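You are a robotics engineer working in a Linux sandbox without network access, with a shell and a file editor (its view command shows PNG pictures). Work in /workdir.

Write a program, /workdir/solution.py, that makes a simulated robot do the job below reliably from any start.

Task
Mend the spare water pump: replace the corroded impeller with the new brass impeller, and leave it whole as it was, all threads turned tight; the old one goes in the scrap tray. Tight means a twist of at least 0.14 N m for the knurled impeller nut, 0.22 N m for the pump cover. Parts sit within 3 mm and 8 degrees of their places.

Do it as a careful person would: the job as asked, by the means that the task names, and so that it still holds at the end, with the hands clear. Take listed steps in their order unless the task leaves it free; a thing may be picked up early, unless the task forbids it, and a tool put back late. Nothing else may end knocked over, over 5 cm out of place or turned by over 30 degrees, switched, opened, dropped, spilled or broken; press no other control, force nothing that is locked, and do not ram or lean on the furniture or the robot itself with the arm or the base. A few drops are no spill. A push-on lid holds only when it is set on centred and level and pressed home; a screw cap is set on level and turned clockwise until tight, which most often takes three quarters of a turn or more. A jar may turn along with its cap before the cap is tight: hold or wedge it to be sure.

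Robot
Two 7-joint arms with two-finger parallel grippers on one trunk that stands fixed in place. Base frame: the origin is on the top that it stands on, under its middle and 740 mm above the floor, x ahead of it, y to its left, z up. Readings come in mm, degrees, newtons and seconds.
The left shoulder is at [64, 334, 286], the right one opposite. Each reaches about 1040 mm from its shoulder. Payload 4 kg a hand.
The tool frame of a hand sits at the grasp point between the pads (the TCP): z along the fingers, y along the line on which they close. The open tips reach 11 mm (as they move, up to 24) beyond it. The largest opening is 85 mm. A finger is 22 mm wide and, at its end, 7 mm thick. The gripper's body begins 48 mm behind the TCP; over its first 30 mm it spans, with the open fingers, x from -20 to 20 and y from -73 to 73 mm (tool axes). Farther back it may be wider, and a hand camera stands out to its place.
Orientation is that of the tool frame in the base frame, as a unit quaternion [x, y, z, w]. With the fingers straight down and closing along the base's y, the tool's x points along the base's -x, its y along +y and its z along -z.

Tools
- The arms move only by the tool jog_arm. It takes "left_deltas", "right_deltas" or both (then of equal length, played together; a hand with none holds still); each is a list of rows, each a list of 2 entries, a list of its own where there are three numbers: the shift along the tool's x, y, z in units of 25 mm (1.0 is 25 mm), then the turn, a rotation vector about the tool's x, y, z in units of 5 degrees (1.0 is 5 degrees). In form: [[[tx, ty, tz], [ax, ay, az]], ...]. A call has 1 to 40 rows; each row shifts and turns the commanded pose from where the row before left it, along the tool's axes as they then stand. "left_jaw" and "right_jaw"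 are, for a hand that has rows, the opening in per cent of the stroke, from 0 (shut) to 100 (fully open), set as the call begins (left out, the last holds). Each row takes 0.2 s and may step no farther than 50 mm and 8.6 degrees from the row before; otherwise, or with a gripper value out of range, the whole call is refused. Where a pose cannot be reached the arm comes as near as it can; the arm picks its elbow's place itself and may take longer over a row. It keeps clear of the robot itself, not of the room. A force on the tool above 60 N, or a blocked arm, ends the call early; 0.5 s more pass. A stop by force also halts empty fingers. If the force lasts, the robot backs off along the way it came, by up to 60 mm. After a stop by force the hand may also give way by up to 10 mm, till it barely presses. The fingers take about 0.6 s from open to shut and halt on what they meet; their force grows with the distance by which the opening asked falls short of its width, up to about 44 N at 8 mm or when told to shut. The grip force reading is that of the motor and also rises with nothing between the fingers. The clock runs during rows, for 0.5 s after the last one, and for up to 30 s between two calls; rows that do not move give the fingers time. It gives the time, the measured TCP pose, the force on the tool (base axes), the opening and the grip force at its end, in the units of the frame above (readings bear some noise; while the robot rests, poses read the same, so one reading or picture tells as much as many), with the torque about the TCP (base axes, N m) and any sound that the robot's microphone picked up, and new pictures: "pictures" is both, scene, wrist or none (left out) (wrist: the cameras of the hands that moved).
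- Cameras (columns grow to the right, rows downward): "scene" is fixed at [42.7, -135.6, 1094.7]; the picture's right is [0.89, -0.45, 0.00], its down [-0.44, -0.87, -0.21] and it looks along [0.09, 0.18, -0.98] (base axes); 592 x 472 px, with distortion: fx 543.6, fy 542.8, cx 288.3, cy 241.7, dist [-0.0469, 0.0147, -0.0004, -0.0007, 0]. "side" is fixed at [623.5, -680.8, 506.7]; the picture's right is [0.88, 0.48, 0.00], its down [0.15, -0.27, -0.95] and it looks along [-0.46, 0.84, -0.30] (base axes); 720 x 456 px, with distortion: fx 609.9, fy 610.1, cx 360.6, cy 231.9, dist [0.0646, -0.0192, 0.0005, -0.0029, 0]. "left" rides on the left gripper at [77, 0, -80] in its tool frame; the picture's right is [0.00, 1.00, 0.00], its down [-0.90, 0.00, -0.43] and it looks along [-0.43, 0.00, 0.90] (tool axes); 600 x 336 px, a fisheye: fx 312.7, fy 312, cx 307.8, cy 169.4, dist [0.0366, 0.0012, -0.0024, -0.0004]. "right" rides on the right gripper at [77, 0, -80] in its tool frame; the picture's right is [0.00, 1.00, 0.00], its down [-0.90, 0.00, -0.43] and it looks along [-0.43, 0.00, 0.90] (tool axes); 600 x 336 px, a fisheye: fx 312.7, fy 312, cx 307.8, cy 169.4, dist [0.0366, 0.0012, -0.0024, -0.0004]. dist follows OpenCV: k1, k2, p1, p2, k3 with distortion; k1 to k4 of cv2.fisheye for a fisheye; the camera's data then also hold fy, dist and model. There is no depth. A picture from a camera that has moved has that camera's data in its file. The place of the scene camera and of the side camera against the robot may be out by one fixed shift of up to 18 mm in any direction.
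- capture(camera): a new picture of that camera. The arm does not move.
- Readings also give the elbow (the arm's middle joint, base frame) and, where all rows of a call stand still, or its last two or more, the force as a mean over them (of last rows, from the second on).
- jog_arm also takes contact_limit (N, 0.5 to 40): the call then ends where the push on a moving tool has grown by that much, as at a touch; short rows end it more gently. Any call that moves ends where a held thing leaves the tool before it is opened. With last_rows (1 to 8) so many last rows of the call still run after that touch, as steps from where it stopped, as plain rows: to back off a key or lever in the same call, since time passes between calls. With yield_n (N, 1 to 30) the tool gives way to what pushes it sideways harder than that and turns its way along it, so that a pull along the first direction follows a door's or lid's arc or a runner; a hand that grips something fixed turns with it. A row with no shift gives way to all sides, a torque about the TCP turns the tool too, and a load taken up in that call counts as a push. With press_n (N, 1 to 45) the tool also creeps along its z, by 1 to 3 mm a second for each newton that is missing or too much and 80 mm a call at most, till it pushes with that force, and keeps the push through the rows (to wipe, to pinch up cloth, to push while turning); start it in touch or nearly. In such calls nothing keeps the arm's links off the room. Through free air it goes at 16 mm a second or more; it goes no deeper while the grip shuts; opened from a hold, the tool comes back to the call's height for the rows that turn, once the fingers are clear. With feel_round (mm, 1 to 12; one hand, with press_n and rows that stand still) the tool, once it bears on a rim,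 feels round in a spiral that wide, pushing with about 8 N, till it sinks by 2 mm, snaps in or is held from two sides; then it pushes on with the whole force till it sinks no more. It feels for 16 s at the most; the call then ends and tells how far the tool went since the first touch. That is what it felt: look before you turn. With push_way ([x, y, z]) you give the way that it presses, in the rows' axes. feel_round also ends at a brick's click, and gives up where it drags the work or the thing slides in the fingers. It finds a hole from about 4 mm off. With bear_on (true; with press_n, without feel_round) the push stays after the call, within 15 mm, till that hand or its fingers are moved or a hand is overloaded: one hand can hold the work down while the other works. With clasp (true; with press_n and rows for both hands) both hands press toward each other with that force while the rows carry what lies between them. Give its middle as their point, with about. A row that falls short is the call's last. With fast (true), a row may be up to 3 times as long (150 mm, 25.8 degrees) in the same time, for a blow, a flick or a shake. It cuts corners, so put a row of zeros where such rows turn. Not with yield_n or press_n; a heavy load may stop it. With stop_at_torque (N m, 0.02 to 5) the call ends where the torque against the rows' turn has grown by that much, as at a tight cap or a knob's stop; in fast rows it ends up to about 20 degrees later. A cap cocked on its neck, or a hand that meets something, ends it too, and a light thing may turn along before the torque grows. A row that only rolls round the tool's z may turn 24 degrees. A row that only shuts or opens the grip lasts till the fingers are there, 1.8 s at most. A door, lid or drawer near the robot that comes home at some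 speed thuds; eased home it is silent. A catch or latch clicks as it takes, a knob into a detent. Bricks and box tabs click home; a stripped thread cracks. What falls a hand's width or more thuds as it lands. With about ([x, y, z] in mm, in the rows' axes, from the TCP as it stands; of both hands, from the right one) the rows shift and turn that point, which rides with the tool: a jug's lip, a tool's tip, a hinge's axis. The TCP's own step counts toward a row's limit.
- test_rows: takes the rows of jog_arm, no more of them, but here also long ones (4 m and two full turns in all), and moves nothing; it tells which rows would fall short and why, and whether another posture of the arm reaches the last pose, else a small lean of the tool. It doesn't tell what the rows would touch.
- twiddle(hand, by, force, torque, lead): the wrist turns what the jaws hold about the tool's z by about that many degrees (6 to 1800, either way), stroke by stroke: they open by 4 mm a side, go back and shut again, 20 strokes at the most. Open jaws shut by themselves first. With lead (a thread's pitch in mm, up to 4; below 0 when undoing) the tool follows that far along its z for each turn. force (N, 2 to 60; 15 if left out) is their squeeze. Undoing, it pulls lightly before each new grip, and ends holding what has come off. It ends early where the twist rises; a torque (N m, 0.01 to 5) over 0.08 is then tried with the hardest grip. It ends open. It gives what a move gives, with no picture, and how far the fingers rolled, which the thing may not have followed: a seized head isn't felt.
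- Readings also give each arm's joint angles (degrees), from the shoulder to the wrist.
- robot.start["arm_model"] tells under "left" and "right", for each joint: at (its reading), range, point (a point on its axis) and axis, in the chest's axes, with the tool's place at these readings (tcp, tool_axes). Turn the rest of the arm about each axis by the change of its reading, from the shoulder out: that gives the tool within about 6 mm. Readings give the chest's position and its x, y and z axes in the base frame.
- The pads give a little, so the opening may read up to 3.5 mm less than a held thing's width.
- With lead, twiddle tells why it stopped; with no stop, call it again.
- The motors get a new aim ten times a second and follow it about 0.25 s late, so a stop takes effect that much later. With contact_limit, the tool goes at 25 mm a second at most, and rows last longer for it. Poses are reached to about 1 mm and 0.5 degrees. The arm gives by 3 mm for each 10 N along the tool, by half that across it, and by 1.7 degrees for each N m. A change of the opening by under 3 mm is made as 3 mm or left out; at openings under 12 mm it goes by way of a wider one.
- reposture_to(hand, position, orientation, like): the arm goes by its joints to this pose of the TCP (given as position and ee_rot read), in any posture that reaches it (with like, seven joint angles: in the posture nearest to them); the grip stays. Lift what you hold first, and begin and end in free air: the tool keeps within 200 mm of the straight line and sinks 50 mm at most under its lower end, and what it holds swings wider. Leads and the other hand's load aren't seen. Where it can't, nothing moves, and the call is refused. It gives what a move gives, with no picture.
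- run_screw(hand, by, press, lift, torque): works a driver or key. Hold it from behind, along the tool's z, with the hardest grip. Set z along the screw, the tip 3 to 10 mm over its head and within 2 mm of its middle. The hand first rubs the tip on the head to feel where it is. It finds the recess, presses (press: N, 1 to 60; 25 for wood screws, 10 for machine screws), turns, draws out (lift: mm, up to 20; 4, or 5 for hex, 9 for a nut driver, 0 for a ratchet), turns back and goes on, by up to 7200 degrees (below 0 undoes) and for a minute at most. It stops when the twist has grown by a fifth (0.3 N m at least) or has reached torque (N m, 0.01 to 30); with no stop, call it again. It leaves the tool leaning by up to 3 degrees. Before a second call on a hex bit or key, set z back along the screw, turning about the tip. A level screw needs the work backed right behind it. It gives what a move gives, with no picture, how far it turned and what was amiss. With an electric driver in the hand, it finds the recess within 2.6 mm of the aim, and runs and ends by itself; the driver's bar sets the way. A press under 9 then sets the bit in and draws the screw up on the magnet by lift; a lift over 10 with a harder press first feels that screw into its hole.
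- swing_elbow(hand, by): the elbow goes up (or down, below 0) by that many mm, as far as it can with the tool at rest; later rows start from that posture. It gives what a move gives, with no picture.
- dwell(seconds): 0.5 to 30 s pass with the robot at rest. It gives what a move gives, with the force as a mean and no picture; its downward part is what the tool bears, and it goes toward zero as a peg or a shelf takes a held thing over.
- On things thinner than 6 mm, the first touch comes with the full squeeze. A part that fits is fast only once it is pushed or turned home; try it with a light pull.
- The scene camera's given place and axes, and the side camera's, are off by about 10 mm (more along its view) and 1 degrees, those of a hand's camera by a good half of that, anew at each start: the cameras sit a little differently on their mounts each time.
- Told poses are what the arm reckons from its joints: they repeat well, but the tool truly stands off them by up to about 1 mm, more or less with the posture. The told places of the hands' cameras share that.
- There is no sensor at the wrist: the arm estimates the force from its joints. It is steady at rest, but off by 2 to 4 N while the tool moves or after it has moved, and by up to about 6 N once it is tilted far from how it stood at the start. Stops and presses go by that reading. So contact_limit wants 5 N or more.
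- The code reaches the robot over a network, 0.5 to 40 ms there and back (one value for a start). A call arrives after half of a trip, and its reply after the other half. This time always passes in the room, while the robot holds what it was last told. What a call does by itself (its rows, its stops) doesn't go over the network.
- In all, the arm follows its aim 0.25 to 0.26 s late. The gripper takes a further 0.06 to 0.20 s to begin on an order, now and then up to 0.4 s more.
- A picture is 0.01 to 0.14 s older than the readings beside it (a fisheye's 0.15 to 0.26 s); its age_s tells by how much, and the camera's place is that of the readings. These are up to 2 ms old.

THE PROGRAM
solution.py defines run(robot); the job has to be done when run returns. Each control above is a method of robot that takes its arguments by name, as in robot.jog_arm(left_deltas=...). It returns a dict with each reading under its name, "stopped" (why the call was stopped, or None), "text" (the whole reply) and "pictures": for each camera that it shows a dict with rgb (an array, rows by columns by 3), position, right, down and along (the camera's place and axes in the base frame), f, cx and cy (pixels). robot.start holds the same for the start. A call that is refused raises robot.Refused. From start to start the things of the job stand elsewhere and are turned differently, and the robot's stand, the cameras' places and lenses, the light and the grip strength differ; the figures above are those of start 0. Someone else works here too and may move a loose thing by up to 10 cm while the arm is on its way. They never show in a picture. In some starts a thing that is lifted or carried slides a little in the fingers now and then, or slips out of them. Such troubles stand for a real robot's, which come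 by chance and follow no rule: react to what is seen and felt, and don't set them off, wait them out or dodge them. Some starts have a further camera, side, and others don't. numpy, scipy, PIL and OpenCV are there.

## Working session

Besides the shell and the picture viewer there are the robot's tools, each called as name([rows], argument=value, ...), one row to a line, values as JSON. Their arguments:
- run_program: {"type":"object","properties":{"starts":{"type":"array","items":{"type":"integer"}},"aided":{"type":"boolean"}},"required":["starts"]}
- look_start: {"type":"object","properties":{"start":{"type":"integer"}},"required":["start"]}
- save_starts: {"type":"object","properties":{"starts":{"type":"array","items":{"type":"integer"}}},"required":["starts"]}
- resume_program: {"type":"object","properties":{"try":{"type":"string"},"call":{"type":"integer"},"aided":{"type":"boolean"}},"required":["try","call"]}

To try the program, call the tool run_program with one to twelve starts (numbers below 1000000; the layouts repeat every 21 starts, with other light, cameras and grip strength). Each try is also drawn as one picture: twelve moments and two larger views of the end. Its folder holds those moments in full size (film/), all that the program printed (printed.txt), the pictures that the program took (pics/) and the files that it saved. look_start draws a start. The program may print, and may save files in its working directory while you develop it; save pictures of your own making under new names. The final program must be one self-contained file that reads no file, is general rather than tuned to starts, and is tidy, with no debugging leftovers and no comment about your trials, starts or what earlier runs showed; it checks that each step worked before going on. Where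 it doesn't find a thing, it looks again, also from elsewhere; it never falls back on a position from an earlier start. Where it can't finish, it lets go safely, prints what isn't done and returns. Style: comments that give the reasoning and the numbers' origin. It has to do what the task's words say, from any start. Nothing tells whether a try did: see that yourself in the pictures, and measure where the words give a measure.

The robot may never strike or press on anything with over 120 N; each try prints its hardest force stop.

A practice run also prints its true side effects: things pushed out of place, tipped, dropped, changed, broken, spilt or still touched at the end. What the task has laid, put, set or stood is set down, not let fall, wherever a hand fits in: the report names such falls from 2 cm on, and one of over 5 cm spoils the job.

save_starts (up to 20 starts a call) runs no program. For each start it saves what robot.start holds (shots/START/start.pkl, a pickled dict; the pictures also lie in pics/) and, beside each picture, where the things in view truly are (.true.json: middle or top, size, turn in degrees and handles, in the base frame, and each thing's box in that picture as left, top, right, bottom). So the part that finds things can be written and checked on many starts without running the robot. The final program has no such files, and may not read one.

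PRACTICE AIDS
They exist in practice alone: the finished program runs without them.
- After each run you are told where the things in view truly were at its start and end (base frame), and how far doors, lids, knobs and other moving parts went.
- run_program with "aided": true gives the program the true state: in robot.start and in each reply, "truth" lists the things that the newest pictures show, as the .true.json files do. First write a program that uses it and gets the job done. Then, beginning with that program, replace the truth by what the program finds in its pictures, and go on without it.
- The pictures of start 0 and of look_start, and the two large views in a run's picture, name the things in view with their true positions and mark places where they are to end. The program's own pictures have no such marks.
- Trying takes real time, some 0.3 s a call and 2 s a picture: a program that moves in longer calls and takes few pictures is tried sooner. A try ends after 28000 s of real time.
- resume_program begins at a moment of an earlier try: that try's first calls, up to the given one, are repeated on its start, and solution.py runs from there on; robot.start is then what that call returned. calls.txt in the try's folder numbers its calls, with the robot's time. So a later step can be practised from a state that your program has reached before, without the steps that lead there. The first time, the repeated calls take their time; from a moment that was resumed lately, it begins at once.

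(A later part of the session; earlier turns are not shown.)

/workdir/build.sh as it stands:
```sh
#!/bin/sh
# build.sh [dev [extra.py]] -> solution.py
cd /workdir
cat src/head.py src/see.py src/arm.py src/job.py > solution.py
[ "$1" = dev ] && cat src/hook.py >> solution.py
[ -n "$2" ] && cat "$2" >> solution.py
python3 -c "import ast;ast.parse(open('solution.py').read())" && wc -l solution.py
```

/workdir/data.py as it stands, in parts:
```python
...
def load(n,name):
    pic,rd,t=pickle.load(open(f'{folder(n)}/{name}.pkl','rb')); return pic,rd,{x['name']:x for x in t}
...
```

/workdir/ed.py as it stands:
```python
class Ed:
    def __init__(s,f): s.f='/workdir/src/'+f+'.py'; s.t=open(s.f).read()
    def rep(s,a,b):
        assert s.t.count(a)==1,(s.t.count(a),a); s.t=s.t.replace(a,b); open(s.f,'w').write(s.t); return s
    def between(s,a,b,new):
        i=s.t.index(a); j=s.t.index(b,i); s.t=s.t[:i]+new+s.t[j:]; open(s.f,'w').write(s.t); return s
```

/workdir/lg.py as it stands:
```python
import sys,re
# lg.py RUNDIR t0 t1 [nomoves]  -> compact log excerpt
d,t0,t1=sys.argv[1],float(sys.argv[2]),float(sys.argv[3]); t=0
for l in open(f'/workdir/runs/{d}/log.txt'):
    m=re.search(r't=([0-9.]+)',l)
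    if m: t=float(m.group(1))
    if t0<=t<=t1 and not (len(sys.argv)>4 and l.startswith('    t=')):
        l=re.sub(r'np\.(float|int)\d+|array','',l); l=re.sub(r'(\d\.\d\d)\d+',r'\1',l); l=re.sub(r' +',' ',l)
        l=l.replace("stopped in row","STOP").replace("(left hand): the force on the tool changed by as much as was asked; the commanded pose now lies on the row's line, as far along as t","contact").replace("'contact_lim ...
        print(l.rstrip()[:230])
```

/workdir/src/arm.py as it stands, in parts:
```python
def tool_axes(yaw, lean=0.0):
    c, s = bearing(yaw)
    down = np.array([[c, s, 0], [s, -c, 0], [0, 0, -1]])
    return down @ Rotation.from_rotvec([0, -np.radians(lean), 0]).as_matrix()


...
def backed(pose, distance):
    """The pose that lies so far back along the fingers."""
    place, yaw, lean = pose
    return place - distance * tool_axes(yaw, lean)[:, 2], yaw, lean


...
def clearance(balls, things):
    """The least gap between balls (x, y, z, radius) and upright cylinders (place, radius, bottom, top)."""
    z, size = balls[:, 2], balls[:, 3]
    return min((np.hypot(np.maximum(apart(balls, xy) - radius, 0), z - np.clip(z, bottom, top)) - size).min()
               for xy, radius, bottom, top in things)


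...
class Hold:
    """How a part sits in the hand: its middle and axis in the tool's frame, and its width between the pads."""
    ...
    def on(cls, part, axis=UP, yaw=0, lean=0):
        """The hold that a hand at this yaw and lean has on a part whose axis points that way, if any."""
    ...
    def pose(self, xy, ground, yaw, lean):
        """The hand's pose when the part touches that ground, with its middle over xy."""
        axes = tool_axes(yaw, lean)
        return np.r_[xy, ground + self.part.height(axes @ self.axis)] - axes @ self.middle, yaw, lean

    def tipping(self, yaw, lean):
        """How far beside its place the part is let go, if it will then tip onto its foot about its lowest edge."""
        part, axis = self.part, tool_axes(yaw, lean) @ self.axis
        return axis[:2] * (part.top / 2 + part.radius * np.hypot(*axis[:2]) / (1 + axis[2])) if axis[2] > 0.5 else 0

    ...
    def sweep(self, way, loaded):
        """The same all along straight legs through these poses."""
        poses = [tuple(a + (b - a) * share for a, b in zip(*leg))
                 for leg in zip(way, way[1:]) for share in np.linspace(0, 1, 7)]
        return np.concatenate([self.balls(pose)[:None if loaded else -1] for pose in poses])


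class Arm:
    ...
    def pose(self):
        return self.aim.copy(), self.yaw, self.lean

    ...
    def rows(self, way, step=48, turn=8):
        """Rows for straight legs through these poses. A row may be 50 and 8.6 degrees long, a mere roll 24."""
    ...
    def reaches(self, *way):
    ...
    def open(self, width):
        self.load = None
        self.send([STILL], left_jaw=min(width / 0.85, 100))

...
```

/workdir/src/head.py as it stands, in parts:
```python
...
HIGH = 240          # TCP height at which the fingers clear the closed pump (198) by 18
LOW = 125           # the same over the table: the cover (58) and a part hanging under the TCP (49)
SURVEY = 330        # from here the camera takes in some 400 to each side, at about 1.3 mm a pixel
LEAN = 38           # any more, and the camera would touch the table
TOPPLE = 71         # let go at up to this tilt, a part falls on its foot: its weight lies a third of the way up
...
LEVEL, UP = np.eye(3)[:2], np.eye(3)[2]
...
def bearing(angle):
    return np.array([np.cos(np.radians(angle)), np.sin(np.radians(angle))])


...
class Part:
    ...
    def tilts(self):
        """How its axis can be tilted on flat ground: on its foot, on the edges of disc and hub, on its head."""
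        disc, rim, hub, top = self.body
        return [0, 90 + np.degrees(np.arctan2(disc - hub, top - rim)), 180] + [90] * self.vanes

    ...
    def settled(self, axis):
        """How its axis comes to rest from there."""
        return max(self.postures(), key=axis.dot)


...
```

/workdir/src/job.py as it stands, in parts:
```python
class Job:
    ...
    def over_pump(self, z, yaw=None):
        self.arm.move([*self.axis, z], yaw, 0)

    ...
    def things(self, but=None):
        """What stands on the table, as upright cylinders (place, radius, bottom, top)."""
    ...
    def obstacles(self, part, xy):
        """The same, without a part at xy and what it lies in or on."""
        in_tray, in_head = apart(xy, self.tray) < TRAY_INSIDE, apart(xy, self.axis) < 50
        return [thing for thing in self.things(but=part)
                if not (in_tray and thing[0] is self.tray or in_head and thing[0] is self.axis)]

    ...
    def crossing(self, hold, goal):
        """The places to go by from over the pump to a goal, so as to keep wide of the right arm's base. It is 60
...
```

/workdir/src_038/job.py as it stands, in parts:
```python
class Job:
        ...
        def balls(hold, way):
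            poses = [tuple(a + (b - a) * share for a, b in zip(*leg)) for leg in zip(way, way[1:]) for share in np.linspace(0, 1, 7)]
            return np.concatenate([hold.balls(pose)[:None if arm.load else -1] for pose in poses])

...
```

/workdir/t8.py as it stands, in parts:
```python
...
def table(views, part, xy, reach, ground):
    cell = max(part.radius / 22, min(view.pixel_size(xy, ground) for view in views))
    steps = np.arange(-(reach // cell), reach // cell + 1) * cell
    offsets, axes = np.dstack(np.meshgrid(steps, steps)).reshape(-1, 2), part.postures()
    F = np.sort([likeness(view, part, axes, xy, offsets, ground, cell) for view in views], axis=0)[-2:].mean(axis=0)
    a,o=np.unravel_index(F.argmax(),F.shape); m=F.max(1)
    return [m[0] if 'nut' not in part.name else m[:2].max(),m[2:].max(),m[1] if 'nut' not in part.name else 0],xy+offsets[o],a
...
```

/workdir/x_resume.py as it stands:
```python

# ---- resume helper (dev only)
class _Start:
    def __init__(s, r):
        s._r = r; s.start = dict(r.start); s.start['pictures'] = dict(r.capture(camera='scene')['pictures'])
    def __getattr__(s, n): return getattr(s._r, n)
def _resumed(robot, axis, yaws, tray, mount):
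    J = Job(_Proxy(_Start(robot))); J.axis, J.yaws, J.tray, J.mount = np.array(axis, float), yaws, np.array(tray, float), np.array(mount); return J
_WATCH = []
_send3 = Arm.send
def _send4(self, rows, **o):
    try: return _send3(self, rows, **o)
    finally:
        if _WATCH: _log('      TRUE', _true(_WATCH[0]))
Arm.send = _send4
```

```bash
cd /workdir; grep -v "^    t=\|TRUE\|LOOK" runs/052_start1003/log.txt | cut -c1-220 | awk '/ROUTE/ && /None/ {n++; if (n%12) next} {print}' | head -120
```

```text
> find_part:pump cover t=1225
    PART None [-159.4 -260.6] g0 tilt 180 yaw 0 False true (array([-159., -260.,   29.]), 7.0, 180)  cpu 2.0
> refit:pump cover t=1237
>> pick:pump cover t=1237
    ROUTE [-159.4 -260.6] slant 142 (142, 4, 4, (array([-152.6, -189.4,  124.5]), np.float64(45.0), 38)) tests {'ok': 1}
>>> spot:pump cover t=1241
    FIT 0.88 (array([-159.4, -260.6]), array([ 0.,  0., -1.]), 0)
    PART True [-159.4 -260.6] g0 tilt 180 yaw 0 False true (array([-159., -260.,   29.]), 7.0, 180)  cpu 0.1
>> lay_aside:pump cover t=1248
    ROUTE [ 300. -300.] slant 142 None tests {'joint': 2}
    ROUTE [-180.   80.] slant 142 None tests {}
    ROUTE [-150. -140.] slant 142 (142, 4, 4, (array([-104.5, -124.6,  144.4]), np.float64(-90.0), 0)) tests {'ok': 1}
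>>> spot:pump cover t=1270
    FIT 0.64 (array([-150. , -146.5]), array([-0. , -0.8, -0.6]), 0)
    FIT 0.72 (array([-154.3, -144.3]), array([-0.1, -0.8, -0.6]), 0)
    PART True [-154.3 -144.3] g0 tilt 126 yaw -96 False true (array([-151., -144.,   32.]), -149.0, 126)  cpu 0.1
    = refit False
> refit:pump cover t=1274
>> pick:pump cover t=1274
>>> recover:pump cover t=1274
>>>> find_part:pump cover t=1284
    PART None [-150.8 -142.7] g0 tilt 126 yaw -96 False true (array([-151., -144.,   32.]), -149.0, 126)  cpu 2.1
    PART None [-150.8 -142.7] g0 tilt 126 yaw -96 False true (array([-151., -144.,   32.]), -149.0, 126)  cpu 7.6
    ROUTE [-150.8 -142.7] slant -64 None tests {'joint': 2, 'body': 3, 'arm': 3}
>>> recover:pump cover t=1307
>>>> find_part:pump cover t=1319
    PART None [-150.8 -141.6] g0 tilt 126 yaw -96 False true (array([-151., -144.,   32.]), -149.0, 126)  cpu 9.4
    PART None [-150.8 -141.6] g0 tilt 126 yaw -96 False true (array([-151., -144.,   32.]), -149.0, 126)  cpu 14.2
>>> recover:pump cover t=1378
>>>> find_part:pump cover t=1388
    PART None [-150.8 -142.7] g0 tilt 126 yaw -93 False true (array([-151., -144.,   32.]), -149.0, 126)  cpu 10.4
    PART None [-150.8 -142.7] g0 tilt 126 yaw -93 False true (array([-151., -144.,   32.]), -149.0, 126)  cpu 15.8
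>>> recover:pump cover t=1449
>>>> find_part:pump cover t=1461
    PART None [-150.8 -142.7] g0 tilt 126 yaw -96 False true (array([-151., -144.,   32.]), -149.0, 126)  cpu 10.1
    PART None [-150.8 -142.7] g0 tilt 126 yaw -96 False true (array([-151., -144.,   32.]), -149.0, 126)  cpu 15.7
>>> fish:pump cover t=1521
    ROUTE [-150.8 -142.7] slant 0 (0, 71, 4, (array([-150.8, -142.7,  115.1]), np.float64(-63.53781366664603), 0)) tests {'body': 1, 'ok': 1}
>> lay_aside:pump cover t=1546
    ROUTE [-150. -140.] slant 0 (0, 71, 5, (array([-150. , -140. ,  129.4]), np.float64(26.46218633335397), 0)) tests {'ok': 1}
>>> spot:pump cover t=1559
    FIT 0.37 (array([-156.5, -142.2]), array([ 0.8, -0.3, -0.6]), 0)
    FIT 0.57 (array([-156.5, -140. ]), array([ 0.8, -0.2, -0.6]), 0)
    PART True [-156.5 -140. ] g0 tilt 126 yaw -12 False true (array([-156., -138.,   32.]), -73.0, 124)  cpu 0.1
    = refit False
> refit:pump cover t=1564
>> pick:pump cover t=1564
>>> fish:pump cover t=1564
    ROUTE [-156.5 -140. ] slant 0 (0, 71, 4, (array([-156.5, -140. ,  115.1]), np.float64(26.222628193059165), 0)) tests {'ok': 1}
>> lay_aside:pump cover t=1587
    ROUTE [-150. -140.] slant 0 (0, 71, 5, (array([-150. , -140. ,  129.4]), np.float64(26.222628193059165), 0)) tests {'ok': 1}
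>>> spot:pump cover t=1599
    FIT 0.51 (array([-145.7, -118.4]), array([ 0.7, -0.5, -0.6]), 0)
    FIT 0.75 (array([-147.8, -120.6]), array([ 0.6, -0.5, -0.6]), 0)
    PART True [-147.8 -120.6] g0 tilt 126 yaw -42 False true (array([-148., -120.,   32.]), -65.0, 125)  cpu 0.1
    = refit False
> refit:pump cover t=1602
>> pick:pump cover t=1602
>>> fish:pump cover t=1602
    ROUTE [-147.8 -120.6] slant 0 (0, 71, 4, (array([-147.8, -120.6,  115.1]), np.float64(19.67383771952484), 0)) tests {'ok': 1}
>> lay_aside:pump cover t=1626
    ROUTE [-150. -130.] slant 0 (0, 71, 5, (array([-150. , -130. ,  129.4]), np.float64(19.67383771952484), 0)) tests {'ok': 1}
>>> spot:pump cover t=1638
    FIT 0.78 (array([-134.9, -108.4]), array([-0. , -0.8, -0.6]), 0)
    FIT 0.82 (array([-134.9, -108.4]), array([ 0. , -0.8, -0.6]), 0)
    PART True [-134.9 -108.4] g0 tilt 126 yaw -87 False true (array([-135., -109.,   32.]), -34.0, 126)  cpu 0.1
    = refit False
> refit:pump cover t=1642
>> pick:pump cover t=1642
    ROUTE [-134.9 -108.4] slant -88 None tests {}
>>> recover:pump cover t=1642
>>>> find_part:pump cover t=1652
    PART None [-133.5 -107. ] g0 tilt 126 yaw -87 False true (array([-135., -109.,   32.]), -34.0, 126)  cpu 1.9
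    PART None [-133.5 -107. ] g0 tilt 126 yaw -87 False true (array([-135., -109.,   32.]), -34.0, 126)  cpu 7.3
>>> recover:pump cover t=1672
>>>> find_part:pump cover t=1684
    PART None [-133.5 -107. ] g0 tilt 126 yaw -87 False true (array([-135., -109.,   32.]), -34.0, 126)  cpu 8.4
    PART None [-133.5 -107. ] g0 tilt 126 yaw -87 False true (array([-135., -109.,   32.]), -34.0, 126)  cpu 13.4
    ROUTE [-133.5 -107. ] slant -164 None tests {'body': 12}
>>> recover:pump cover t=1738
>>>> find_part:pump cover t=1750
    !! find_part Trouble('the pump cover is nowhere to be seen')
    !! recover Trouble('the pump cover is nowhere to be seen')
    !! pick Trouble('the pump cover is nowhere to be seen')
    !! refit Trouble('the pump cover is nowhere to be seen')
```

```bash
cd /workdir && python3 lg.py 052_start1003 1247 1276 | grep -v "TRUE" | cut -c1-260 | tail -60; cat > t49.py <<'E'
import pickle, sys, numpy as np
f = open(sys.argv[1]+'/calls.pkl','rb'); pickle.load(f); t=0
while True:
    try: n,k,r = pickle.load(f)
    except EOFError: break
    if isinstance(r,str): print(n, r); continue
    t = r.get('time_s', t)
    if n=='test_rows' and float(sys.argv[2])<=t<=float(sys.argv[3]): print(t, len(k['left_deltas']), r['text'][:250])
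E
python3 t49.py runs/052_start1003 1273 1275
```

```text
 t=1247.0 n=19 {cl: 7} p=[-184.1 -221.4 69.3] d=[ 0.1 -0.4 1.9] yaw=45 lean=38 F=[-0.1, 1.0, 1.7] Tz=0.16 w=17.6 g=0.0 J=[84, 48, -30, 109, -16, -6, -129] E=569.9
 t=1248.0 n=1 {jaw: 0} p=[-184.8 -221.3 68.9] d=[-0.6 -0.3 1.5] yaw=45 lean=38 F=[-1.6, 1.1, 1.9] Tz=0.14 w=5.9 g=29.2
>> lay_aside:pump cover t=1248
 ROUTE [-150. -180.] slant 142 None tests {'body': 3}
 ROUTE [-150. -140.] slant 142 None tests {'body': 2}
 ROUTE [-150. -220.] slant 142 None tests
 ROUTE [-150. -260.] slant 142 None tests
 ROUTE [-170. -110.] slant 142 None tests {'body': 3}
 ROUTE [-130. -290.] slant 142 None tests {'joint': 2}
 ROUTE [-120. -160.] slant 142 None tests {'body': 1}
 ROUTE [-120. -330.] slant 142 None tests {'joint': 3}
 ROUTE [-130. -110.] slant 142 None tests {'body': 3}
 ROUTE [-160. 120.] slant 142 None tests {'body': 1}
 ROUTE [-180. 80.] slant 142 None tests
 ROUTE [ 300. -300.] slant 142 None tests {'joint': 2}
 ROUTE [ 180. -320.] slant 142 None tests {'arm': 3}
 ROUTE [-150. -180.] slant 142 None tests {'joint': 1, 'body': 1, 'other': 1}
 ROUTE [-150. -140.] slant 142 None tests {'body': 2}
 ROUTE [-150. -220.] slant 142 None tests {'body': 3}
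 ROUTE [-150. -260.] slant 142 None tests
 ROUTE [-170. -110.] slant 142 None tests {'body': 3}
 ROUTE [-130. -290.] slant 142 None tests {'joint': 1}
 ROUTE [-120. -160.] slant 142 None tests {'body': 1}
 ROUTE [-120. -330.] slant 142 None tests {'joint': 3}
 ROUTE [-130. -110.] slant 142 None tests {'body': 3}
 ROUTE [-160. 120.] slant 142 None tests
 ROUTE [-180. 80.] slant 142 None tests
 ROUTE [ 300. -300.] slant 142 None tests
 ROUTE [ 180. -320.] slant 142 None tests {'arm': 3}
 ROUTE [-150. -180.] slant 142 None tests
 ROUTE [-150. -140.] slant 142 (142, 4, 4, (([-104.5, -124.6, 144.4]), (-90.0), 0)) tests {'ok': 1}
 t=1255.7 n=17 p=[ 13.8 -181.1 259.2] d=[-0.5 0.2 1.3] yaw=45 F=[-0.7, 0.7, -3.4] Tz=-0.02 w=5.9 g=29.2 J=[86, 31, -15, 75, 8, 75, -146] E=648.1
 t=1260.4 n=19 p=[-104.2 -124.4 144.2] d=[ 0.3 0.2 -0.2] yaw=-90 F=[-1.9, 0.7, -3.1] Tz=0.13 w=5.9 g=29.2 J=[80, 43, -51, 92, 37, 62, -51] E=594.9
 t=1263.7 n=14 {cl: 7} p=[-104.1 -124.2 90. ] d=[0.4 0.4 0.1] yaw=-90 F=[-1.4, 1.2, -2.4] Tz=0.18 w=5.5 g=28.4 J=[82, 47, -47, 95, 41, 55, -54] E=573.9
 t=1265.9 n=10 {cl: 7} p=[-104.1 -124.6 68.8] d=[ 0.4 0. 16.9] yaw=-90 F=[-1.0, 0.7, -1.8] Tz=0.04 w=5.5 g=28.4 J=[83, 49, -45, 96, 42, 53, -55] E=564.9 STOP 8 contacth
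 t=1267.3 n=5 {cl: 7} p=[-104.6 -124.3 64.2] d=[-0.1 0.3 12.3] yaw=-90 F=[-1.7, 1.3, -0.9] Tz=-0.06 w=5.5 g=28.5 STOP 4 contacth
 t=1268.4 n=4 {cl: 7} p=[-104.1 -125.2 63.4] d=[ 0.4 -0.6 11.5] yaw=-90 F=[-1.2, 1.2, -0.7] Tz=-0.08 w=5.5 g=27.9 STOP 3 contacth
 t=1269.3 n=1 {jaw: 21.17} p=[-104.3 -124.2 62.9] d=[ 0.2 0.4 -0.5] yaw=-90 F=[-0.5, 1.3, 0.4] Tz=-0.07 w=18.0 g=0.1
 t=1270.3 n=2 p=[-104.5 -124.4 144.5] d=[0. 0.2 0.1] yaw=-90 F=[-0.7, 0.4, -1.7] Tz=0.08 w=18.0 g=0.0
>>> spot:pump cover t=1270
 t=1271.0 n=1 p=[-104.5 -124.3 143.7] d=[ 0. 0.3 -0.7] yaw=-90 F=[-0.3, 0.0, -1.2] Tz=0.12 w=18.0 g=0.0
 LOOK 8
 FIT 0.64 (([-150. , -146.5]), ([-0. , -0.8, -0.6]), 0)
 FIT 0.72 (([-154.3, -144.3]), ([-0.1, -0.8, -0.6]), 0)
 PART True [-154.3 -144.3] g0 tilt 126 yaw -96 False true (([-151., -144., 32.]), -149.0, 126) cpu 0.1
 t=1274.4 n=14 p=[ 14. -182. 257.5] d=[-0.3 -0.7 -0.4] yaw=-15 F=[-1.8, 0.9, -1.5] Tz=-0.02 w=18.0 g=0.0 J=[76, 34, -34, 74, 19, 77, -95] E=636.1
 = refit False
> refit:pump cover t=1274
>> pick:pump cover t=1274
 ROUTE [-154.3 -144.3] slant -88 None tests {'joint': 1, 'body': 3, 'arm': 5}
 ROUTE [-154.3 -144.3] slant -146 None tests {'body': 10}
 ROUTE [-154.3 -144.3] slant -164 None tests {'body': 10}
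 ROUTE [-154.3 -144.3] slant -64 None tests {'joint': 1, 'body': 2, 'arm': 3}
 ROUTE [-154.3 -144.3] slant -172 None tests {'body': 4}
>>> recover:pump cover t=1274
1274.4 14 left hand would fall short: row 6, 7, 8, 9, 10, 11, 12, 13 (row 6: the arm would meet the robot's body; short by 27.0 mm and 6.0 degrees; another posture of the arm reaches the last pose)
1274.4 16 left hand would fall short: row 3, 4, 5, 6, 7, 8, 9, 10, 11, 12, 13, 14 (row 3: the arm would meet the other arm; short by 9.0 mm and 4.0 degrees; another posture of the arm reaches the last pose)
1274.4 34 left hand would fall short: row 13, 14, 15, 16, 17, 18, 19, 20, 21, 22 (row 13: joint 6 at its end (1 is at the shoulder); short by 4.0 mm and 6.0 degrees; another posture of the arm reaches the last pose)
1274.4 16 left hand would fall short: row 6, 7, 8, 9, 10, 11, 12, 13, 14, 15 (row 6: the arm would meet the robot's body; short by 25.0 mm and 5.0 degrees; another posture of the arm reaches the last pose)
1274.4 18 left hand would fall short: row 3, 4, 5, 6, 7, 8, 9, 10, 11, 12, 13, 14, 15, 16, 17 (row 3: the arm would meet the other arm; short by 28.0 mm and 13.0 degrees; another posture of the arm reaches the last pose)
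1274.4 36 left hand would fall short: row 12, 13, 14, 15, 16, 17, 18, 19, 20, 21, 22, 23, 24, 25, 26 (row 12: the arm would meet the other arm; short by 11.0 mm and 16.0 degrees; another posture of the arm reaches the last pose)
1274.4 18 left hand would fall short: row 7, 8, 9, 10, 11, 12, 13, 14, 15, 16, 17 (row 7: the arm would meet the robot's body; short by 49.0 mm and 12.0 degrees; another posture of the arm reaches the last pose)
1274.4 20 left hand would fall short: row 4, 5, 6, 7, 8, 9, 10, 11, 12, 13, 14, 15, 16, 17, 18 (row 4: the arm would meet the other arm; short by 30.0 mm and 15.0 degrees; another posture of the arm reaches the last pose)
1274.4 38 left hand would fall short: row 12, 13, 14, 15, 16, 17, 18, 19, 20, 21, 22, 23, 24, 25, 26, 27, 28 (row 12: the arm would meet the other arm; short by 7.0 mm and 10.0 degrees; another posture of the arm reaches the last pose)
1274.4 14 left hand would fall short: row 6, 7, 8, 9, 10, 11, 12, 13 (row 6: the arm would meet the robot's body; short by 4.0 mm and 0.0 degrees; another posture of the arm reaches the last pose)
1274.4 16 left hand would fall short: row 5, 6, 7, 8, 9, 10, 11, 12, 13 (row 5: the arm would meet the robot's body; short by 26.0 mm and 15.0 degrees; another posture of the arm reaches the last pose)
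1274.4 34 left hand would fall short: row 12, 13, 14, 15, 16, 17, 18, 19, 20, 21, 22, 23, 24 (row 12: the arm would meet the robot's body; short by 16.0 mm and 18.0 degrees; another posture of the arm reaches the last pose)
1274.4 18 left hand would fall short: row 5, 6, 7, 8, 9, 10, 11, 12, 13, 14 (row 5: the arm would meet the robot's body; short by 11.0 mm and 8.0 degrees; another posture of the arm reaches the last pose)
1274.4 18 left hand would fall short: row 7, 8, 9, 10, 11, 12, 13, 14, 15, 16 (row 7: the arm would meet the robot's body; short by 9.0 mm and 1.0 degrees; another posture of the arm reaches the last pose)
1274.4 20 left hand would fall short: row 9, 10, 11, 12, 13 (row 9: the arm would meet the robot's body; short by 76.0 mm and 0.0 degrees; another posture of the arm reaches the last pose)
1274.4 38 left hand would fall short: row 18, 19, 20, 21, 22 (row 18: the arm would meet the robot's body; short by 80.0 mm and 0.0 degrees; another posture of the arm reaches the last pose)
1274.4 18 left hand would fall short: row 7, 8, 9, 10, 11, 12, 13, 14, 15, 16 (row 7: the arm would meet the robot's body; short by 42.0 mm and 6.0 degrees; another posture of the arm reaches the last pose)
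1274.4 20 left hand would fall short: row 9, 10, 11, 12, 13 (row 9: the arm would meet the robot's body; short by 78.0 mm and 0.0 degrees; another posture of the arm reaches the last pose)
1274.4 38 left hand would fall short: row 18, 19, 20, 21, 22 (row 18: the arm would meet the robot's body; short by 85.0 mm and 0.0 degrees; another posture of the arm reaches the last pose)
1274.4 14 left hand would fall short: row 6, 7, 8, 9, 10, 11, 12, 13 (row 6: the arm would meet the robot's body; short by 30.0 mm and 5.0 degrees; another posture of the arm reaches the last pose)
1274.4 16 left hand would fall short: row 4, 5, 6, 7, 8, 9, 10, 11, 12, 13, 14 (row 4: the arm would meet the robot's body; short by 28.0 mm and 16.0 degrees; another posture of the arm reaches the last pose)
1274.4 34 left hand would fall short: row 10, 11, 12, 13, 14, 15, 16, 17, 18, 19, 20, 21, 22, 23, 24, 25 (row 10: the arm would meet the robot's body; short by 14.0 mm and 16.0 degrees; another posture of the arm reaches the last pose)
1274.4 18 left hand would fall short: row 4, 5, 6, 7, 8, 9, 10, 11, 12, 13, 14, 15, 16 (row 4: the arm would meet the robot's body; short by 15.0 mm and 12.0 degrees; another posture of the arm reaches the last pose)
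1274.4 18 left hand would fall short: row 8, 9, 10, 11, 12, 13, 14, 15, 16 (row 8: the arm would meet the robot's body; short by 73.0 mm and 17.0 degrees; another posture of the arm reaches the last pose)
1274.4 20 left hand would fall short: row 9, 10, 11, 12, 13 (row 9: the arm would meet the robot's body; short by 173.0 mm and 0.0 degrees; another posture of the arm reaches the last pose)
1274.4 38 left hand would fall short: row 18, 19, 20, 21, 22 (row 18: the arm would meet the robot's body; short by 193.0 mm and 0.0 degrees; another posture of the arm reaches the last pose)
1274.4 18 left hand would fall short: row 7, 8, 9, 10, 11, 12, 13, 14, 15, 16, 17 (row 7: the arm would meet the robot's body; short by 30.0 mm and 7.0 degrees; another posture of the arm reaches the last pose)
1274.4 20 left hand would fall short: row 9, 10, 11, 12, 13 (row 9: the arm would meet the robot's body; short by 175.0 mm and 0.0 degrees; another posture of the arm reaches the last pose)
1274.4 38 left hand would fall short: row 8, 9, 10, 11, 12, 13, 14, 15, 16, 17, 18, 19, 20, 21, 22, 28, 29, 30, 31, 32, 33, 34, 35, 36, 37, 38 (row 8: the arm would meet the robot's body; short by 7.0 mm and 10.0 degrees; another posture of the arm reaches the
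1274.4 20 left hand would fall short: row 8, 9, 10, 11, 12, 13, 14, 15, 16, 17, 18 (row 8: the arm would meet the robot's body; short by 48.0 mm and 16.0 degrees; another posture of the arm reaches the last pose)
1274.4 36 left hand would fall short: row 12, 13, 14, 15, 16, 17, 18, 19, 20, 21, 22, 23, 24, 25, 26 (row 12: the arm would meet the other arm; short by 7.0 mm and 9.0 degrees; another posture of the arm reaches the last pose)
1274.4 20 left hand would fall short: row 7, 8, 9, 10, 11, 12, 13, 14, 15, 16, 17, 18, 19 (row 7: joint 6, 7 at its end (1 is at the shoulder); short by 32.0 mm and 11.0 degrees; another posture of the arm reaches the last pose)
1274.4 36 left hand would fall short: row 11, 12, 13, 14, 15, 16, 17, 18, 19, 20, 21, 22, 23, 24, 25, 26 (row 11: the arm would meet the other arm; short by 3.0 mm and 4.0 degrees; another posture of the arm reaches the last pose)
1274.4 22 left hand would fall short: row 7, 8, 9, 10, 11, 12, 13, 14, 15, 16, 17, 18, 19, 20 (row 7: the arm would meet the robot's body; short by 11.0 mm and 4.0 degrees; another posture of the arm reaches the last pose)
1274.4 38 left hand would fall short: row 12, 13, 14, 15, 16, 17, 18, 19, 20, 21, 22, 23, 24, 25, 26, 27, 28 (row 12: the arm would meet the other arm; short by 12.0 mm and 19.0 degrees; another posture of the arm reaches the last pose)
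1274.4 18 left hand would fall short: row 3, 4, 5, 6, 7, 8, 9, 10, 11, 12, 13, 14, 15, 16 (row 3: the arm would meet the robot's body; short by 10.0 mm and 5.0 degrees; another posture of the arm reaches the last pose)
1274.4 20 left hand would fall short: row 4, 5, 6, 7, 8, 9, 10, 11, 12, 13, 14, 15, 16, 17, 18 (row 4: the arm would meet the robot's body; short by 18.0 mm and 15.0 degrees; another posture of the arm reaches the last pose)
1274.4 22 left hand would fall short: row 6, 7, 8, 9, 10, 11, 12, 13, 14, 15, 16, 17, 18 (row 6: the arm would meet the robot's body; short by 18.0 mm and 11.0 degrees; another posture of the arm reaches the last pose)
1274.4 22 left hand would fall short: row 7, 10, 11, 12, 13, 14 (row 7: the arm would meet the robot's body; short by 5.0 mm and 3.0 degrees; another posture of the arm reaches the last pose)
```

```bash
cd /workdir && cp x_resume.py x_r4.py && cat >> x_r4.py <<'E'
def run(robot):
    J = _resumed(robot, (20, -200), (-15, 75), (210, -180), [2.57, 0.2, 9.3, -0.65, 0.48, 0.17]); arm = J.arm
    arm.open(85); J.over_pump(SURVEY, 30); J.home = arm.read; J.over_pump(HIGH)
    c = J.cover; things = J.things()
    side = np.r_[bearing(c.tilts[1])[1], 0, bearing(c.tilts[1])[0]]
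    yaws = np.arange(-270, 91, 30); print(yaws)
    for xy in ((-150, -140), (-160, -200), (-150, -260), (300, -300)):
        xy = np.array(xy, float); print(xy)
        for lean in (38, -38):
            hold = Hold.on(c, side * [np.sign(lean), 1, 1], 0, lean); rows = {}
            for yaw in yaws:
                rest = hold.pose(xy, 0, yaw, lean); near = backed(rest, c.standoff)
                low = backed(rest, np.clip((LOW - rest[0][2]) / np.cos(np.radians(lean)), c.standoff + 10, 140))
                gap = clearance(hold.sweep([low, rest], False), things); start = np.clip(yaw, *J.yaws); top = hold.carry
                def up(p, z=top): return np.r_[p[:2], z]
                variants = dict(
                    now=[(up(low[0]), yaw, lean), low],
                    atlow=[(up(low[0]), yaw, 0), (low[0], yaw, 0), low],
                    overpart=[(up(xy), yaw, 0), (up(xy, LOW), yaw, 0), low],
                    turnlow=[(up(xy), start, 0), (up(xy, LOW), start, 0), (up(xy, LOW), yaw, 0), low])
                for name, v in variants.items():
                    way = [(p, start, 0) for p in J.crossing(hold, v[0][0])] + v
                    ok = '#' if gap < 2 else '.'
                    if gap >= 2 and arm.reaches((way[0][0], arm.yaw, 0), *way, backed(rest, -5)):
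                        ok = 'O' if arm.reaches((way[0][0], arm.yaw, 0), *way, backed(rest, -5), *way[::-1]) else 'o'
                    rows[name] = rows.get(name, '') + ok
            for name, r in rows.items(): print(f'  {lean:4} {name:9} {r}')
E
./build.sh dev x_r4.py
```

```text
1776 solution.py
```

resume_program(try="046_start1003", call=1923, aided=true)

```text
start 1003: the program ran to its end; ended at 1214 s after 356 calls; force stops 0; side effects: none; picture: runs/053_start1003/film.png
truly, at the start (base frame, mm): new brass impeller middle [174.0, -321.0, 12.0], turned -37.0 degrees; pump cover middle [20.0, -200.0, 169.0], turned 0.0 degrees; scrap tray top [210.0, -180.0, 4.0], turned -90.0 degrees; leaflet middle [309.0, 13.0, 133.0], turned -7.0 degrees; yoke middle [386.0, -195.0, 19.0], turned 0.0 degrees; small enamel cup middle [490.0, -230.0, 17.0], turned 0.0 degrees; feed auger middle [465.0, -324.0, 24.0], turned 0.0 degrees; grinding ring middle [608.0, -327.0, 37.0], turned 0.0 degrees; scrap tray middle [210.0, -180.0, 11.0], turned 0.0 degrees
truly, at the end (base frame, mm): new brass impeller middle [20.0, -200.0, 140.0], turned 1.0 degrees; diffuser ring middle [19.0, -201.0, 155.0], turned 1.0 degrees; knurled impeller nut middle [20.0, -200.0, 159.0], turned 97.0 degrees; pump cover middle [-159.0, -260.0, 29.0], turned 7.0 degrees; corroded impeller middle [211.0, -181.0, 16.0], turned 1.0 degrees; scrap tray top [210.0, -180.0, 4.0], turned -90.0 degrees; scrap tray middle [210.0, -180.0, 11.0], turned 0.0 degrees; leaflet middle [309.0, 13.0, 133.0], turned -7.0 degrees; yoke middle [386.0, -195.0, 19.0], turned 0.0 degrees
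[-270 -240 -210 -180 -150 -120  -90  -60  -30    0   30   60   90]
[-150. -140.]
    38 now       .......####..
    38 atlow     .......####..
    38 overpart  .......####..
    38 turnlow   .......####..
   -38 now       .####........
   -38 atlow     .####........
   -38 overpart  .####........
   -38 turnlow   .####........
[-160. -200.]
    38 now       .......#####.
    38 atlow     .......#####.
    38 overpart  .......#####.
    38 turnlow   .......#####.
   -38 now       .#####.......
   -38 atlow     .#####.......
   -38 overpart  .#####.......
   -38 turnlow   .#####.......
[-150. -260.]
    38 now       ........####.
    38 atlow     ........####.
    38 overpart  ........####.
    38 turnlow   ........####.
   -38 now       ..####.......
   -38 atlow     ..####.......
   -38 overpart  ..####.......
   -38 turnlow   ..####.......
[ 300. -300.]
    38 now       ..........OOO
    38 atlow     OOO.......OOO
    38 overpart  .OO.......OOO
    38 turnlow   OOO.......OOO
   -38 now       ....OOOOO....
   -38 atlow     ....OOOOO....
   -38 overpart  ....OOOOO....
   -38 turnlow   ....OOOOO....
```

```bash
cd /workdir && cat > e3.py <<'E'
from ed import Ed
a = Ed('arm')
a.between('''    def next_take(self''', '''    def balls(self''', '''    def approach(self, xy, ground, yaw, lean):
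        """Three poses along the fingers: clear of the table's things, at the standoff, and at the part."""
        rest, standoff = self.pose(xy, ground, yaw, lean), self.part.standoff
        clear = np.clip((LOW - rest[0][2]) / np.cos(np.radians(lean)), standoff + 10, 140)
        return backed(rest, clear), backed(rest, standoff), rest

    def next_take(self, yaw, lean):
        """The hold, yaw and lean for taking the part again once it is let go: toward its top, if it is still tipped."""
        if abs(self.slant + lean) <= TOPPLE:
            return self, yaw, 0
        axis, lean = self.part.settled(tool_axes(yaw, lean) @ self.axis), np.copysign(LEAN, self.slant)
        return Hold.on(self.part, axis, yaw, lean), yaw, lean

''')
j = Ed('job')
j.between('''        arm, part, found = self.arm, choices[0][0].part, []''', '''            # A part that slips from a height''', '''        arm, found = self.arm, []
        things, known = self.obstacles(choices[0][0].part, xy), self.table.known(self.things())
        for hold, yaw, lean in choices:
            low, near, rest = hold.approach(xy + hold.tipping(yaw, lean) * (hold is arm.load), ground, yaw, lean)
            later, *angles = hold.next_take(yaw, lean) if chosen else (hold, yaw, lean)
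            again = later.approach(xy, ground, *angles)
            gap = clearance(np.r_[hold.sweep([low, rest], arm.load), later.sweep(again, False)], things)
            wrists, cameras = np.stack([hold.balls(rest), later.balls(again[-1])], axis=1)[-3:-1]
''')
j.rep('''[backed(rest, -5), again])))''', '''[backed(rest, -5), *again[::-2]])))''')
E
python3 e3.py && sed -n '/def approaches/,/def route_to(/p' src/job.py && ./build.sh dev x_r2.py
```

```text
    def approaches(self, choices, xy, ground, chosen):
        """For those (hold, yaw, lean) that leave the hand room at xy, the best first: the hold, the yaw for
        leaving the pump, a pose clear of the table's things, the standoff, and the poses to be reached beyond it.
        Costs are in mm of room given up."""
        arm, found = self.arm, []
        things, known = self.obstacles(choices[0][0].part, xy), self.table.known(self.things())
        for hold, yaw, lean in choices:
            low, near, rest = hold.approach(xy + hold.tipping(yaw, lean) * (hold is arm.load), ground, yaw, lean)
            later, *angles = hold.next_take(yaw, lean) if chosen else (hold, yaw, lean)
            again = later.approach(xy, ground, *angles)
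            gap = clearance(np.r_[hold.sweep([low, rest], arm.load), later.sweep(again, False)], things)
            wrists, cameras = np.stack([hold.balls(rest), later.balls(again[-1])], axis=1)[-3:-1]
            # A part that slips from a height fares badly, so the crossing is kept short: as much of
            # the turn as can be is made over the pump's middle, where it would only drop back.
            start = np.clip(yaw, *self.yaws)
            cost = abs(yaw - start) / 3 + abs(start - arm.yaw) / 15 - min(gap, 20)
            cost -= 15 * (known(wrists) + known(cameras))
            cost += 40 * sum(apart(at, rest[0]) < 30 and abs(wrap(yaw - was, 180)) < 20 for at, was, _ in self.misses)
            shut = any(apart(at, near[0]) < 50 and abs(yaw - was) < 30 for at, was, _ in self.shut)
            if gap > self.margin(xy) and not shut and (known(cameras) or not chosen):
                found.append((cost, (hold, start, low, near, [backed(rest, -5), *again[::-2]])))
        return [approach for _, approach in sorted(found, key=FIRST)]

    def crossing(self, hold, goal):
        """The places to go by from over the pump to a goal, so as to keep wide of the right arm's base. It is 60
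        in radius, and the hand itself gets by at 130 in some postures only."""
        def wide(xy, by):
            return base + (xy - base) * max(by / apart(xy, base), 1)

        base, gap = self.right_base, max(135, 60 + hold.overhang)
        hub = wide(self.axis, gap)
        way = goal[:2] - hub
        share = (base - hub) @ way / (way @ way + 1e-9)
        nearest = hub + share * way
        bend = [np.r_[wide(nearest, gap + 20), goal[2]]] if 0 < share < 1 and apart(nearest, base) < gap else []
        return [np.r_[hub, hold.carry], *bend]

    def route(self, choices, xy, ground, chosen=False):
        """A way from over the pump to the standoff from a part that rests at xy, for the best of these
        (hold, yaw, lean), and that hold. None if there is none. Where the place was `chosen`, not given,
        the camera too has to be over known ground, and the hand has to get at the part again."""
        arm, approaches = self.arm, self.approaches(choices, xy, ground, chosen)
        things, known = self.obstacles(choices[0][0].part, xy), self.table.known(self.things())

        def free(hold, way):  # a part that is fetched comes back this way; it needs no more room than it starts with
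            needed = min(self.margin(xy), clearance(hold.balls(way[-1]), things) - 1)
            return (clearance(hold.sweep(way, arm.load), things) > self.margin(xy)
                    and clearance(hold.sweep(way[-2:], True), things) > needed)

        for hold, _, low, near, beyond in approaches if self.way else []:  # on the table already: stay low
            way = [self.way[-2], low]
            if free(hold, way) and known(np.linspace(way[0][0], low[0], 7)[1:]):
                if arm.reaches(*way, *beyond, *way[::-1]):
                    return self.way[:-1] + [low, near], hold
        # The right forearm overhangs a part of the table. The hand gets under it from a place beside it.
        sides = [xy + radius * bearing(angle) for radius in (120, 180) for angle in range(0, 360, 30) if not chosen]
        for side in [None, *sorted(filter(known, sides), key=lambda side: apart(side, self.axis) + apart(side, xy))]:
            for hold, start, low, near, beyond in approaches:
                top = max(hold.carry, low[0][2])
                places = [np.r_[low[0][:2], top]] if side is None else [np.r_[side, top], np.r_[side, low[0][2]]]
                way = [(place, start, 0) for place in self.crossing(hold, places[0])]
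                way += [*[(place, *low[1:]) for place in places], low]
                back = self.way[::-1] or [(way[0][0], arm.yaw, 0)]
                if free(hold, way[1:]) and arm.reaches(*back, *way, *beyond, *way[::-1]):
                    return way + [near], hold
        return None

    def route_to(self, part):
1763 solution.py
```

```bash
cd /workdir && cat > e4.py <<'E'
from ed import Ed
a = Ed('arm')
a.between('''        if abs(self.slant + lean) <= TOPPLE:''', '''    def balls(self''', '''        tipped = abs(self.slant + lean) > TOPPLE
        axis = self.part.settled(tool_axes(yaw, lean) @ self.axis) if tipped else UP
        lean = tipped * np.copysign(LEAN, self.slant)
        return Hold.on(self.part, axis, yaw, lean), yaw, lean

''')
E
python3 e4.py && ./build.sh dev x_r2.py
```

```text
1763 solution.py
```

resume_program(try="046_start1003", call=1923, aided=true)

```text
start 1003: the program ran to its end; ended at 1730 s after 718 calls; force stops 0; side effects: none; picture: runs/054_start1003/film.png
truly, at the start (base frame, mm): new brass impeller middle [174.0, -321.0, 12.0], turned -37.0 degrees; pump cover middle [20.0, -200.0, 169.0], turned 0.0 degrees; scrap tray top [210.0, -180.0, 4.0], turned -90.0 degrees; leaflet middle [309.0, 13.0, 133.0], turned -7.0 degrees; yoke middle [386.0, -195.0, 19.0], turned 0.0 degrees; small enamel cup middle [490.0, -230.0, 17.0], turned 0.0 degrees; feed auger middle [465.0, -324.0, 24.0], turned 0.0 degrees; grinding ring middle [608.0, -327.0, 37.0], turned 0.0 degrees; scrap tray middle [210.0, -180.0, 11.0], turned 0.0 degrees
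truly, at the end (base frame, mm): new brass impeller middle [20.0, -200.0, 140.0], turned 1.0 degrees; diffuser ring middle [19.0, -201.0, 155.0], turned 1.0 degrees; knurled impeller nut middle [20.0, -200.0, 159.0], turned 97.0 degrees; pump cover middle [-110.0, -92.0, 33.0], turned 94.0 degrees; corroded impeller middle [211.0, -181.0, 16.0], turned 1.0 degrees; scrap tray top [210.0, -180.0, 4.0], turned -90.0 degrees; scrap tray middle [210.0, -180.0, 11.0], turned 0.0 degrees; leaflet middle [309.0, 13.0, 133.0], turned -7.0 degrees; yoke middle [386.0, -195.0, 19.0], turned 0.0 degrees
Looking again: the pump cover slipped from the fingers.
the pump cover is nowhere to be seen
{'reach': 424, 'look': 69} | t=1556 thud
```

```bash
cd /workdir; grep -v "^    t=\|TRUE\|LOOK" runs/054_start1003/log.txt | cut -c1-200 | awk '/ROUTE/ && /None/ {n++; if (n%12) next} {print}' | head -100
```

```text
> find_part:pump cover t=1225
    PART None [-159.4 -260.6] g0 tilt 180 yaw 0 False true (array([-159., -260.,   29.]), 7.0, 180)  cpu 1.8
> refit:pump cover t=1237
>> pick:pump cover t=1237
    ROUTE [-159.4 -260.6] slant 142 (142, 4, 4, (array([-152.6, -189.4,  124.5]), np.float64(45.0), 38)) tests {'ok': 1}
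>>> spot:pump cover t=1241
    FIT 0.86 (array([-161.6, -262.7]), array([ 0.,  0., -1.]), 0)
    PART True [-161.6 -262.7] g0 tilt 180 yaw 0 False true (array([-159., -260.,   29.]), 7.0, 180)  cpu 0.1
>> lay_aside:pump cover t=1248
    ROUTE [ 180. -320.] slant 142 None tests {'arm': 4}
    ROUTE [ 180. -320.] slant 142 None tests {'arm': 4}
    ROUTE [-170. -100.] slant 142 (142, 4, 4, (array([-130. ,  -73.4,  144.4]), np.float64(-75.0), 0)) tests {'body': 1, 'ok': 1}
>>> spot:pump cover t=1269
    FIT 0.66 (array([-165.7, -102.2]), array([ 0.3, -0.8, -0.6]), 0)
    FIT 0.83 (array([-167.8, -104.3]), array([ 0.2, -0.8, -0.6]), 0)
    PART True [-167.8 -104.3] g0 tilt 126 yaw -78 False true (array([-169., -103.,   32.]), -132.0, 126)  cpu 0.1
    = refit False
> refit:pump cover t=1273
>> pick:pump cover t=1273
>>> recover:pump cover t=1273
>>>> find_part:pump cover t=1283
    PART None [-169.2 -102.7] g0 tilt 126 yaw -78 False true (array([-169., -103.,   32.]), -132.0, 126)  cpu 7.6
    PART None [-169.2 -102.7] g0 tilt 126 yaw -78 False true (array([-169., -103.,   32.]), -132.0, 126)  cpu 12.5
    ROUTE [-169.2 -102.7] slant -146 None tests {'body': 11}
>>> recover:pump cover t=1332
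>>>> find_part:pump cover t=1344
    PART None [-169.2 -102.7] g0 tilt 126 yaw -78 False true (array([-169., -103.,   32.]), -132.0, 126)  cpu 8.4
    PART None [-169.2 -102.7] g0 tilt 126 yaw -78 False true (array([-169., -103.,   32.]), -132.0, 126)  cpu 13.0
>>> recover:pump cover t=1395
>>>> find_part:pump cover t=1405
    PART None [-169.2 -102.7] g0 tilt 126 yaw -78 False true (array([-169., -103.,   32.]), -132.0, 126)  cpu 9.4
    PART None [-169.2 -102.7] g0 tilt 126 yaw -78 False true (array([-169., -103.,   32.]), -132.0, 126)  cpu 15.1
    ROUTE [-169.2 -102.7] slant -64 None tests {'arm': 3, 'body': 1}
>>> recover:pump cover t=1459
>>>> find_part:pump cover t=1471
    PART None [-169.2 -102.7] g0 tilt 126 yaw -78 False true (array([-169., -103.,   32.]), -132.0, 126)  cpu 9.3
    PART None [-169.2 -102.7] g0 tilt 126 yaw -78 False true (array([-169., -103.,   32.]), -132.0, 126)  cpu 14.3
>>> fish:pump cover t=1524
    ROUTE [-169.2 -102.7] slant 0 (0, 71, 4, (array([-169.2, -102.7,  115.1]), np.float64(-162.20833557381584), 0)) tests {'body': 3, 'ok': 1}
>> lay_aside:pump cover t=1550
    ROUTE [-150. -130.] slant 0 (0, 71, 5, (array([-150. , -130. ,  129.4]), np.float64(17.791664426184155), 0)) tests {'ok': 1}
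    !! lay_aside Slip('the pump cover slipped from the fingers')
    !! refit Slip('the pump cover slipped from the fingers')
> recover:pump cover t=1566
>> find_part:pump cover t=1574
    PART None [-110.8  -94.1] g0 tilt 126 yaw -159 False true (array([-110.,  -92.,   33.]), 94.0, 126)  cpu 1.9
    PART None [-110.8  -94.1] g0 tilt 126 yaw -159 False true (array([-110.,  -92.,   33.]), 94.0, 126)  cpu 7.0
> refit:pump cover t=1595
>> pick:pump cover t=1595
>>> recover:pump cover t=1595
>>>> find_part:pump cover t=1606
    PART None [-110.8  -91.9] g0 tilt 126 yaw -162 False true (array([-110.,  -92.,   33.]), 94.0, 126)  cpu 2.2
    PART None [-110.8  -91.9] g0 tilt 126 yaw -162 False true (array([-110.,  -92.,   33.]), 94.0, 126)  cpu 7.5
>>> recover:pump cover t=1626
>>>> find_part:pump cover t=1637
    PART None [-110.8  -91.9] g0 tilt 126 yaw -162 False true (array([-110.,  -92.,   33.]), 94.0, 126)  cpu 2.5
    PART None [-110.8  -91.9] g0 tilt 126 yaw -162 False true (array([-110.,  -92.,   33.]), 94.0, 126)  cpu 7.9
    ROUTE [-110.8  -91.9] slant 88 None tests {'arm': 3, 'body': 11}
>>> recover:pump cover t=1657
>>>> find_part:pump cover t=1668
    !! find_part Trouble('the pump cover is nowhere to be seen')
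    !! recover Trouble('the pump cover is nowhere to be seen')
    !! pick Trouble('the pump cover is nowhere to be seen')
    !! refit Trouble('the pump cover is nowhere to be seen')
```

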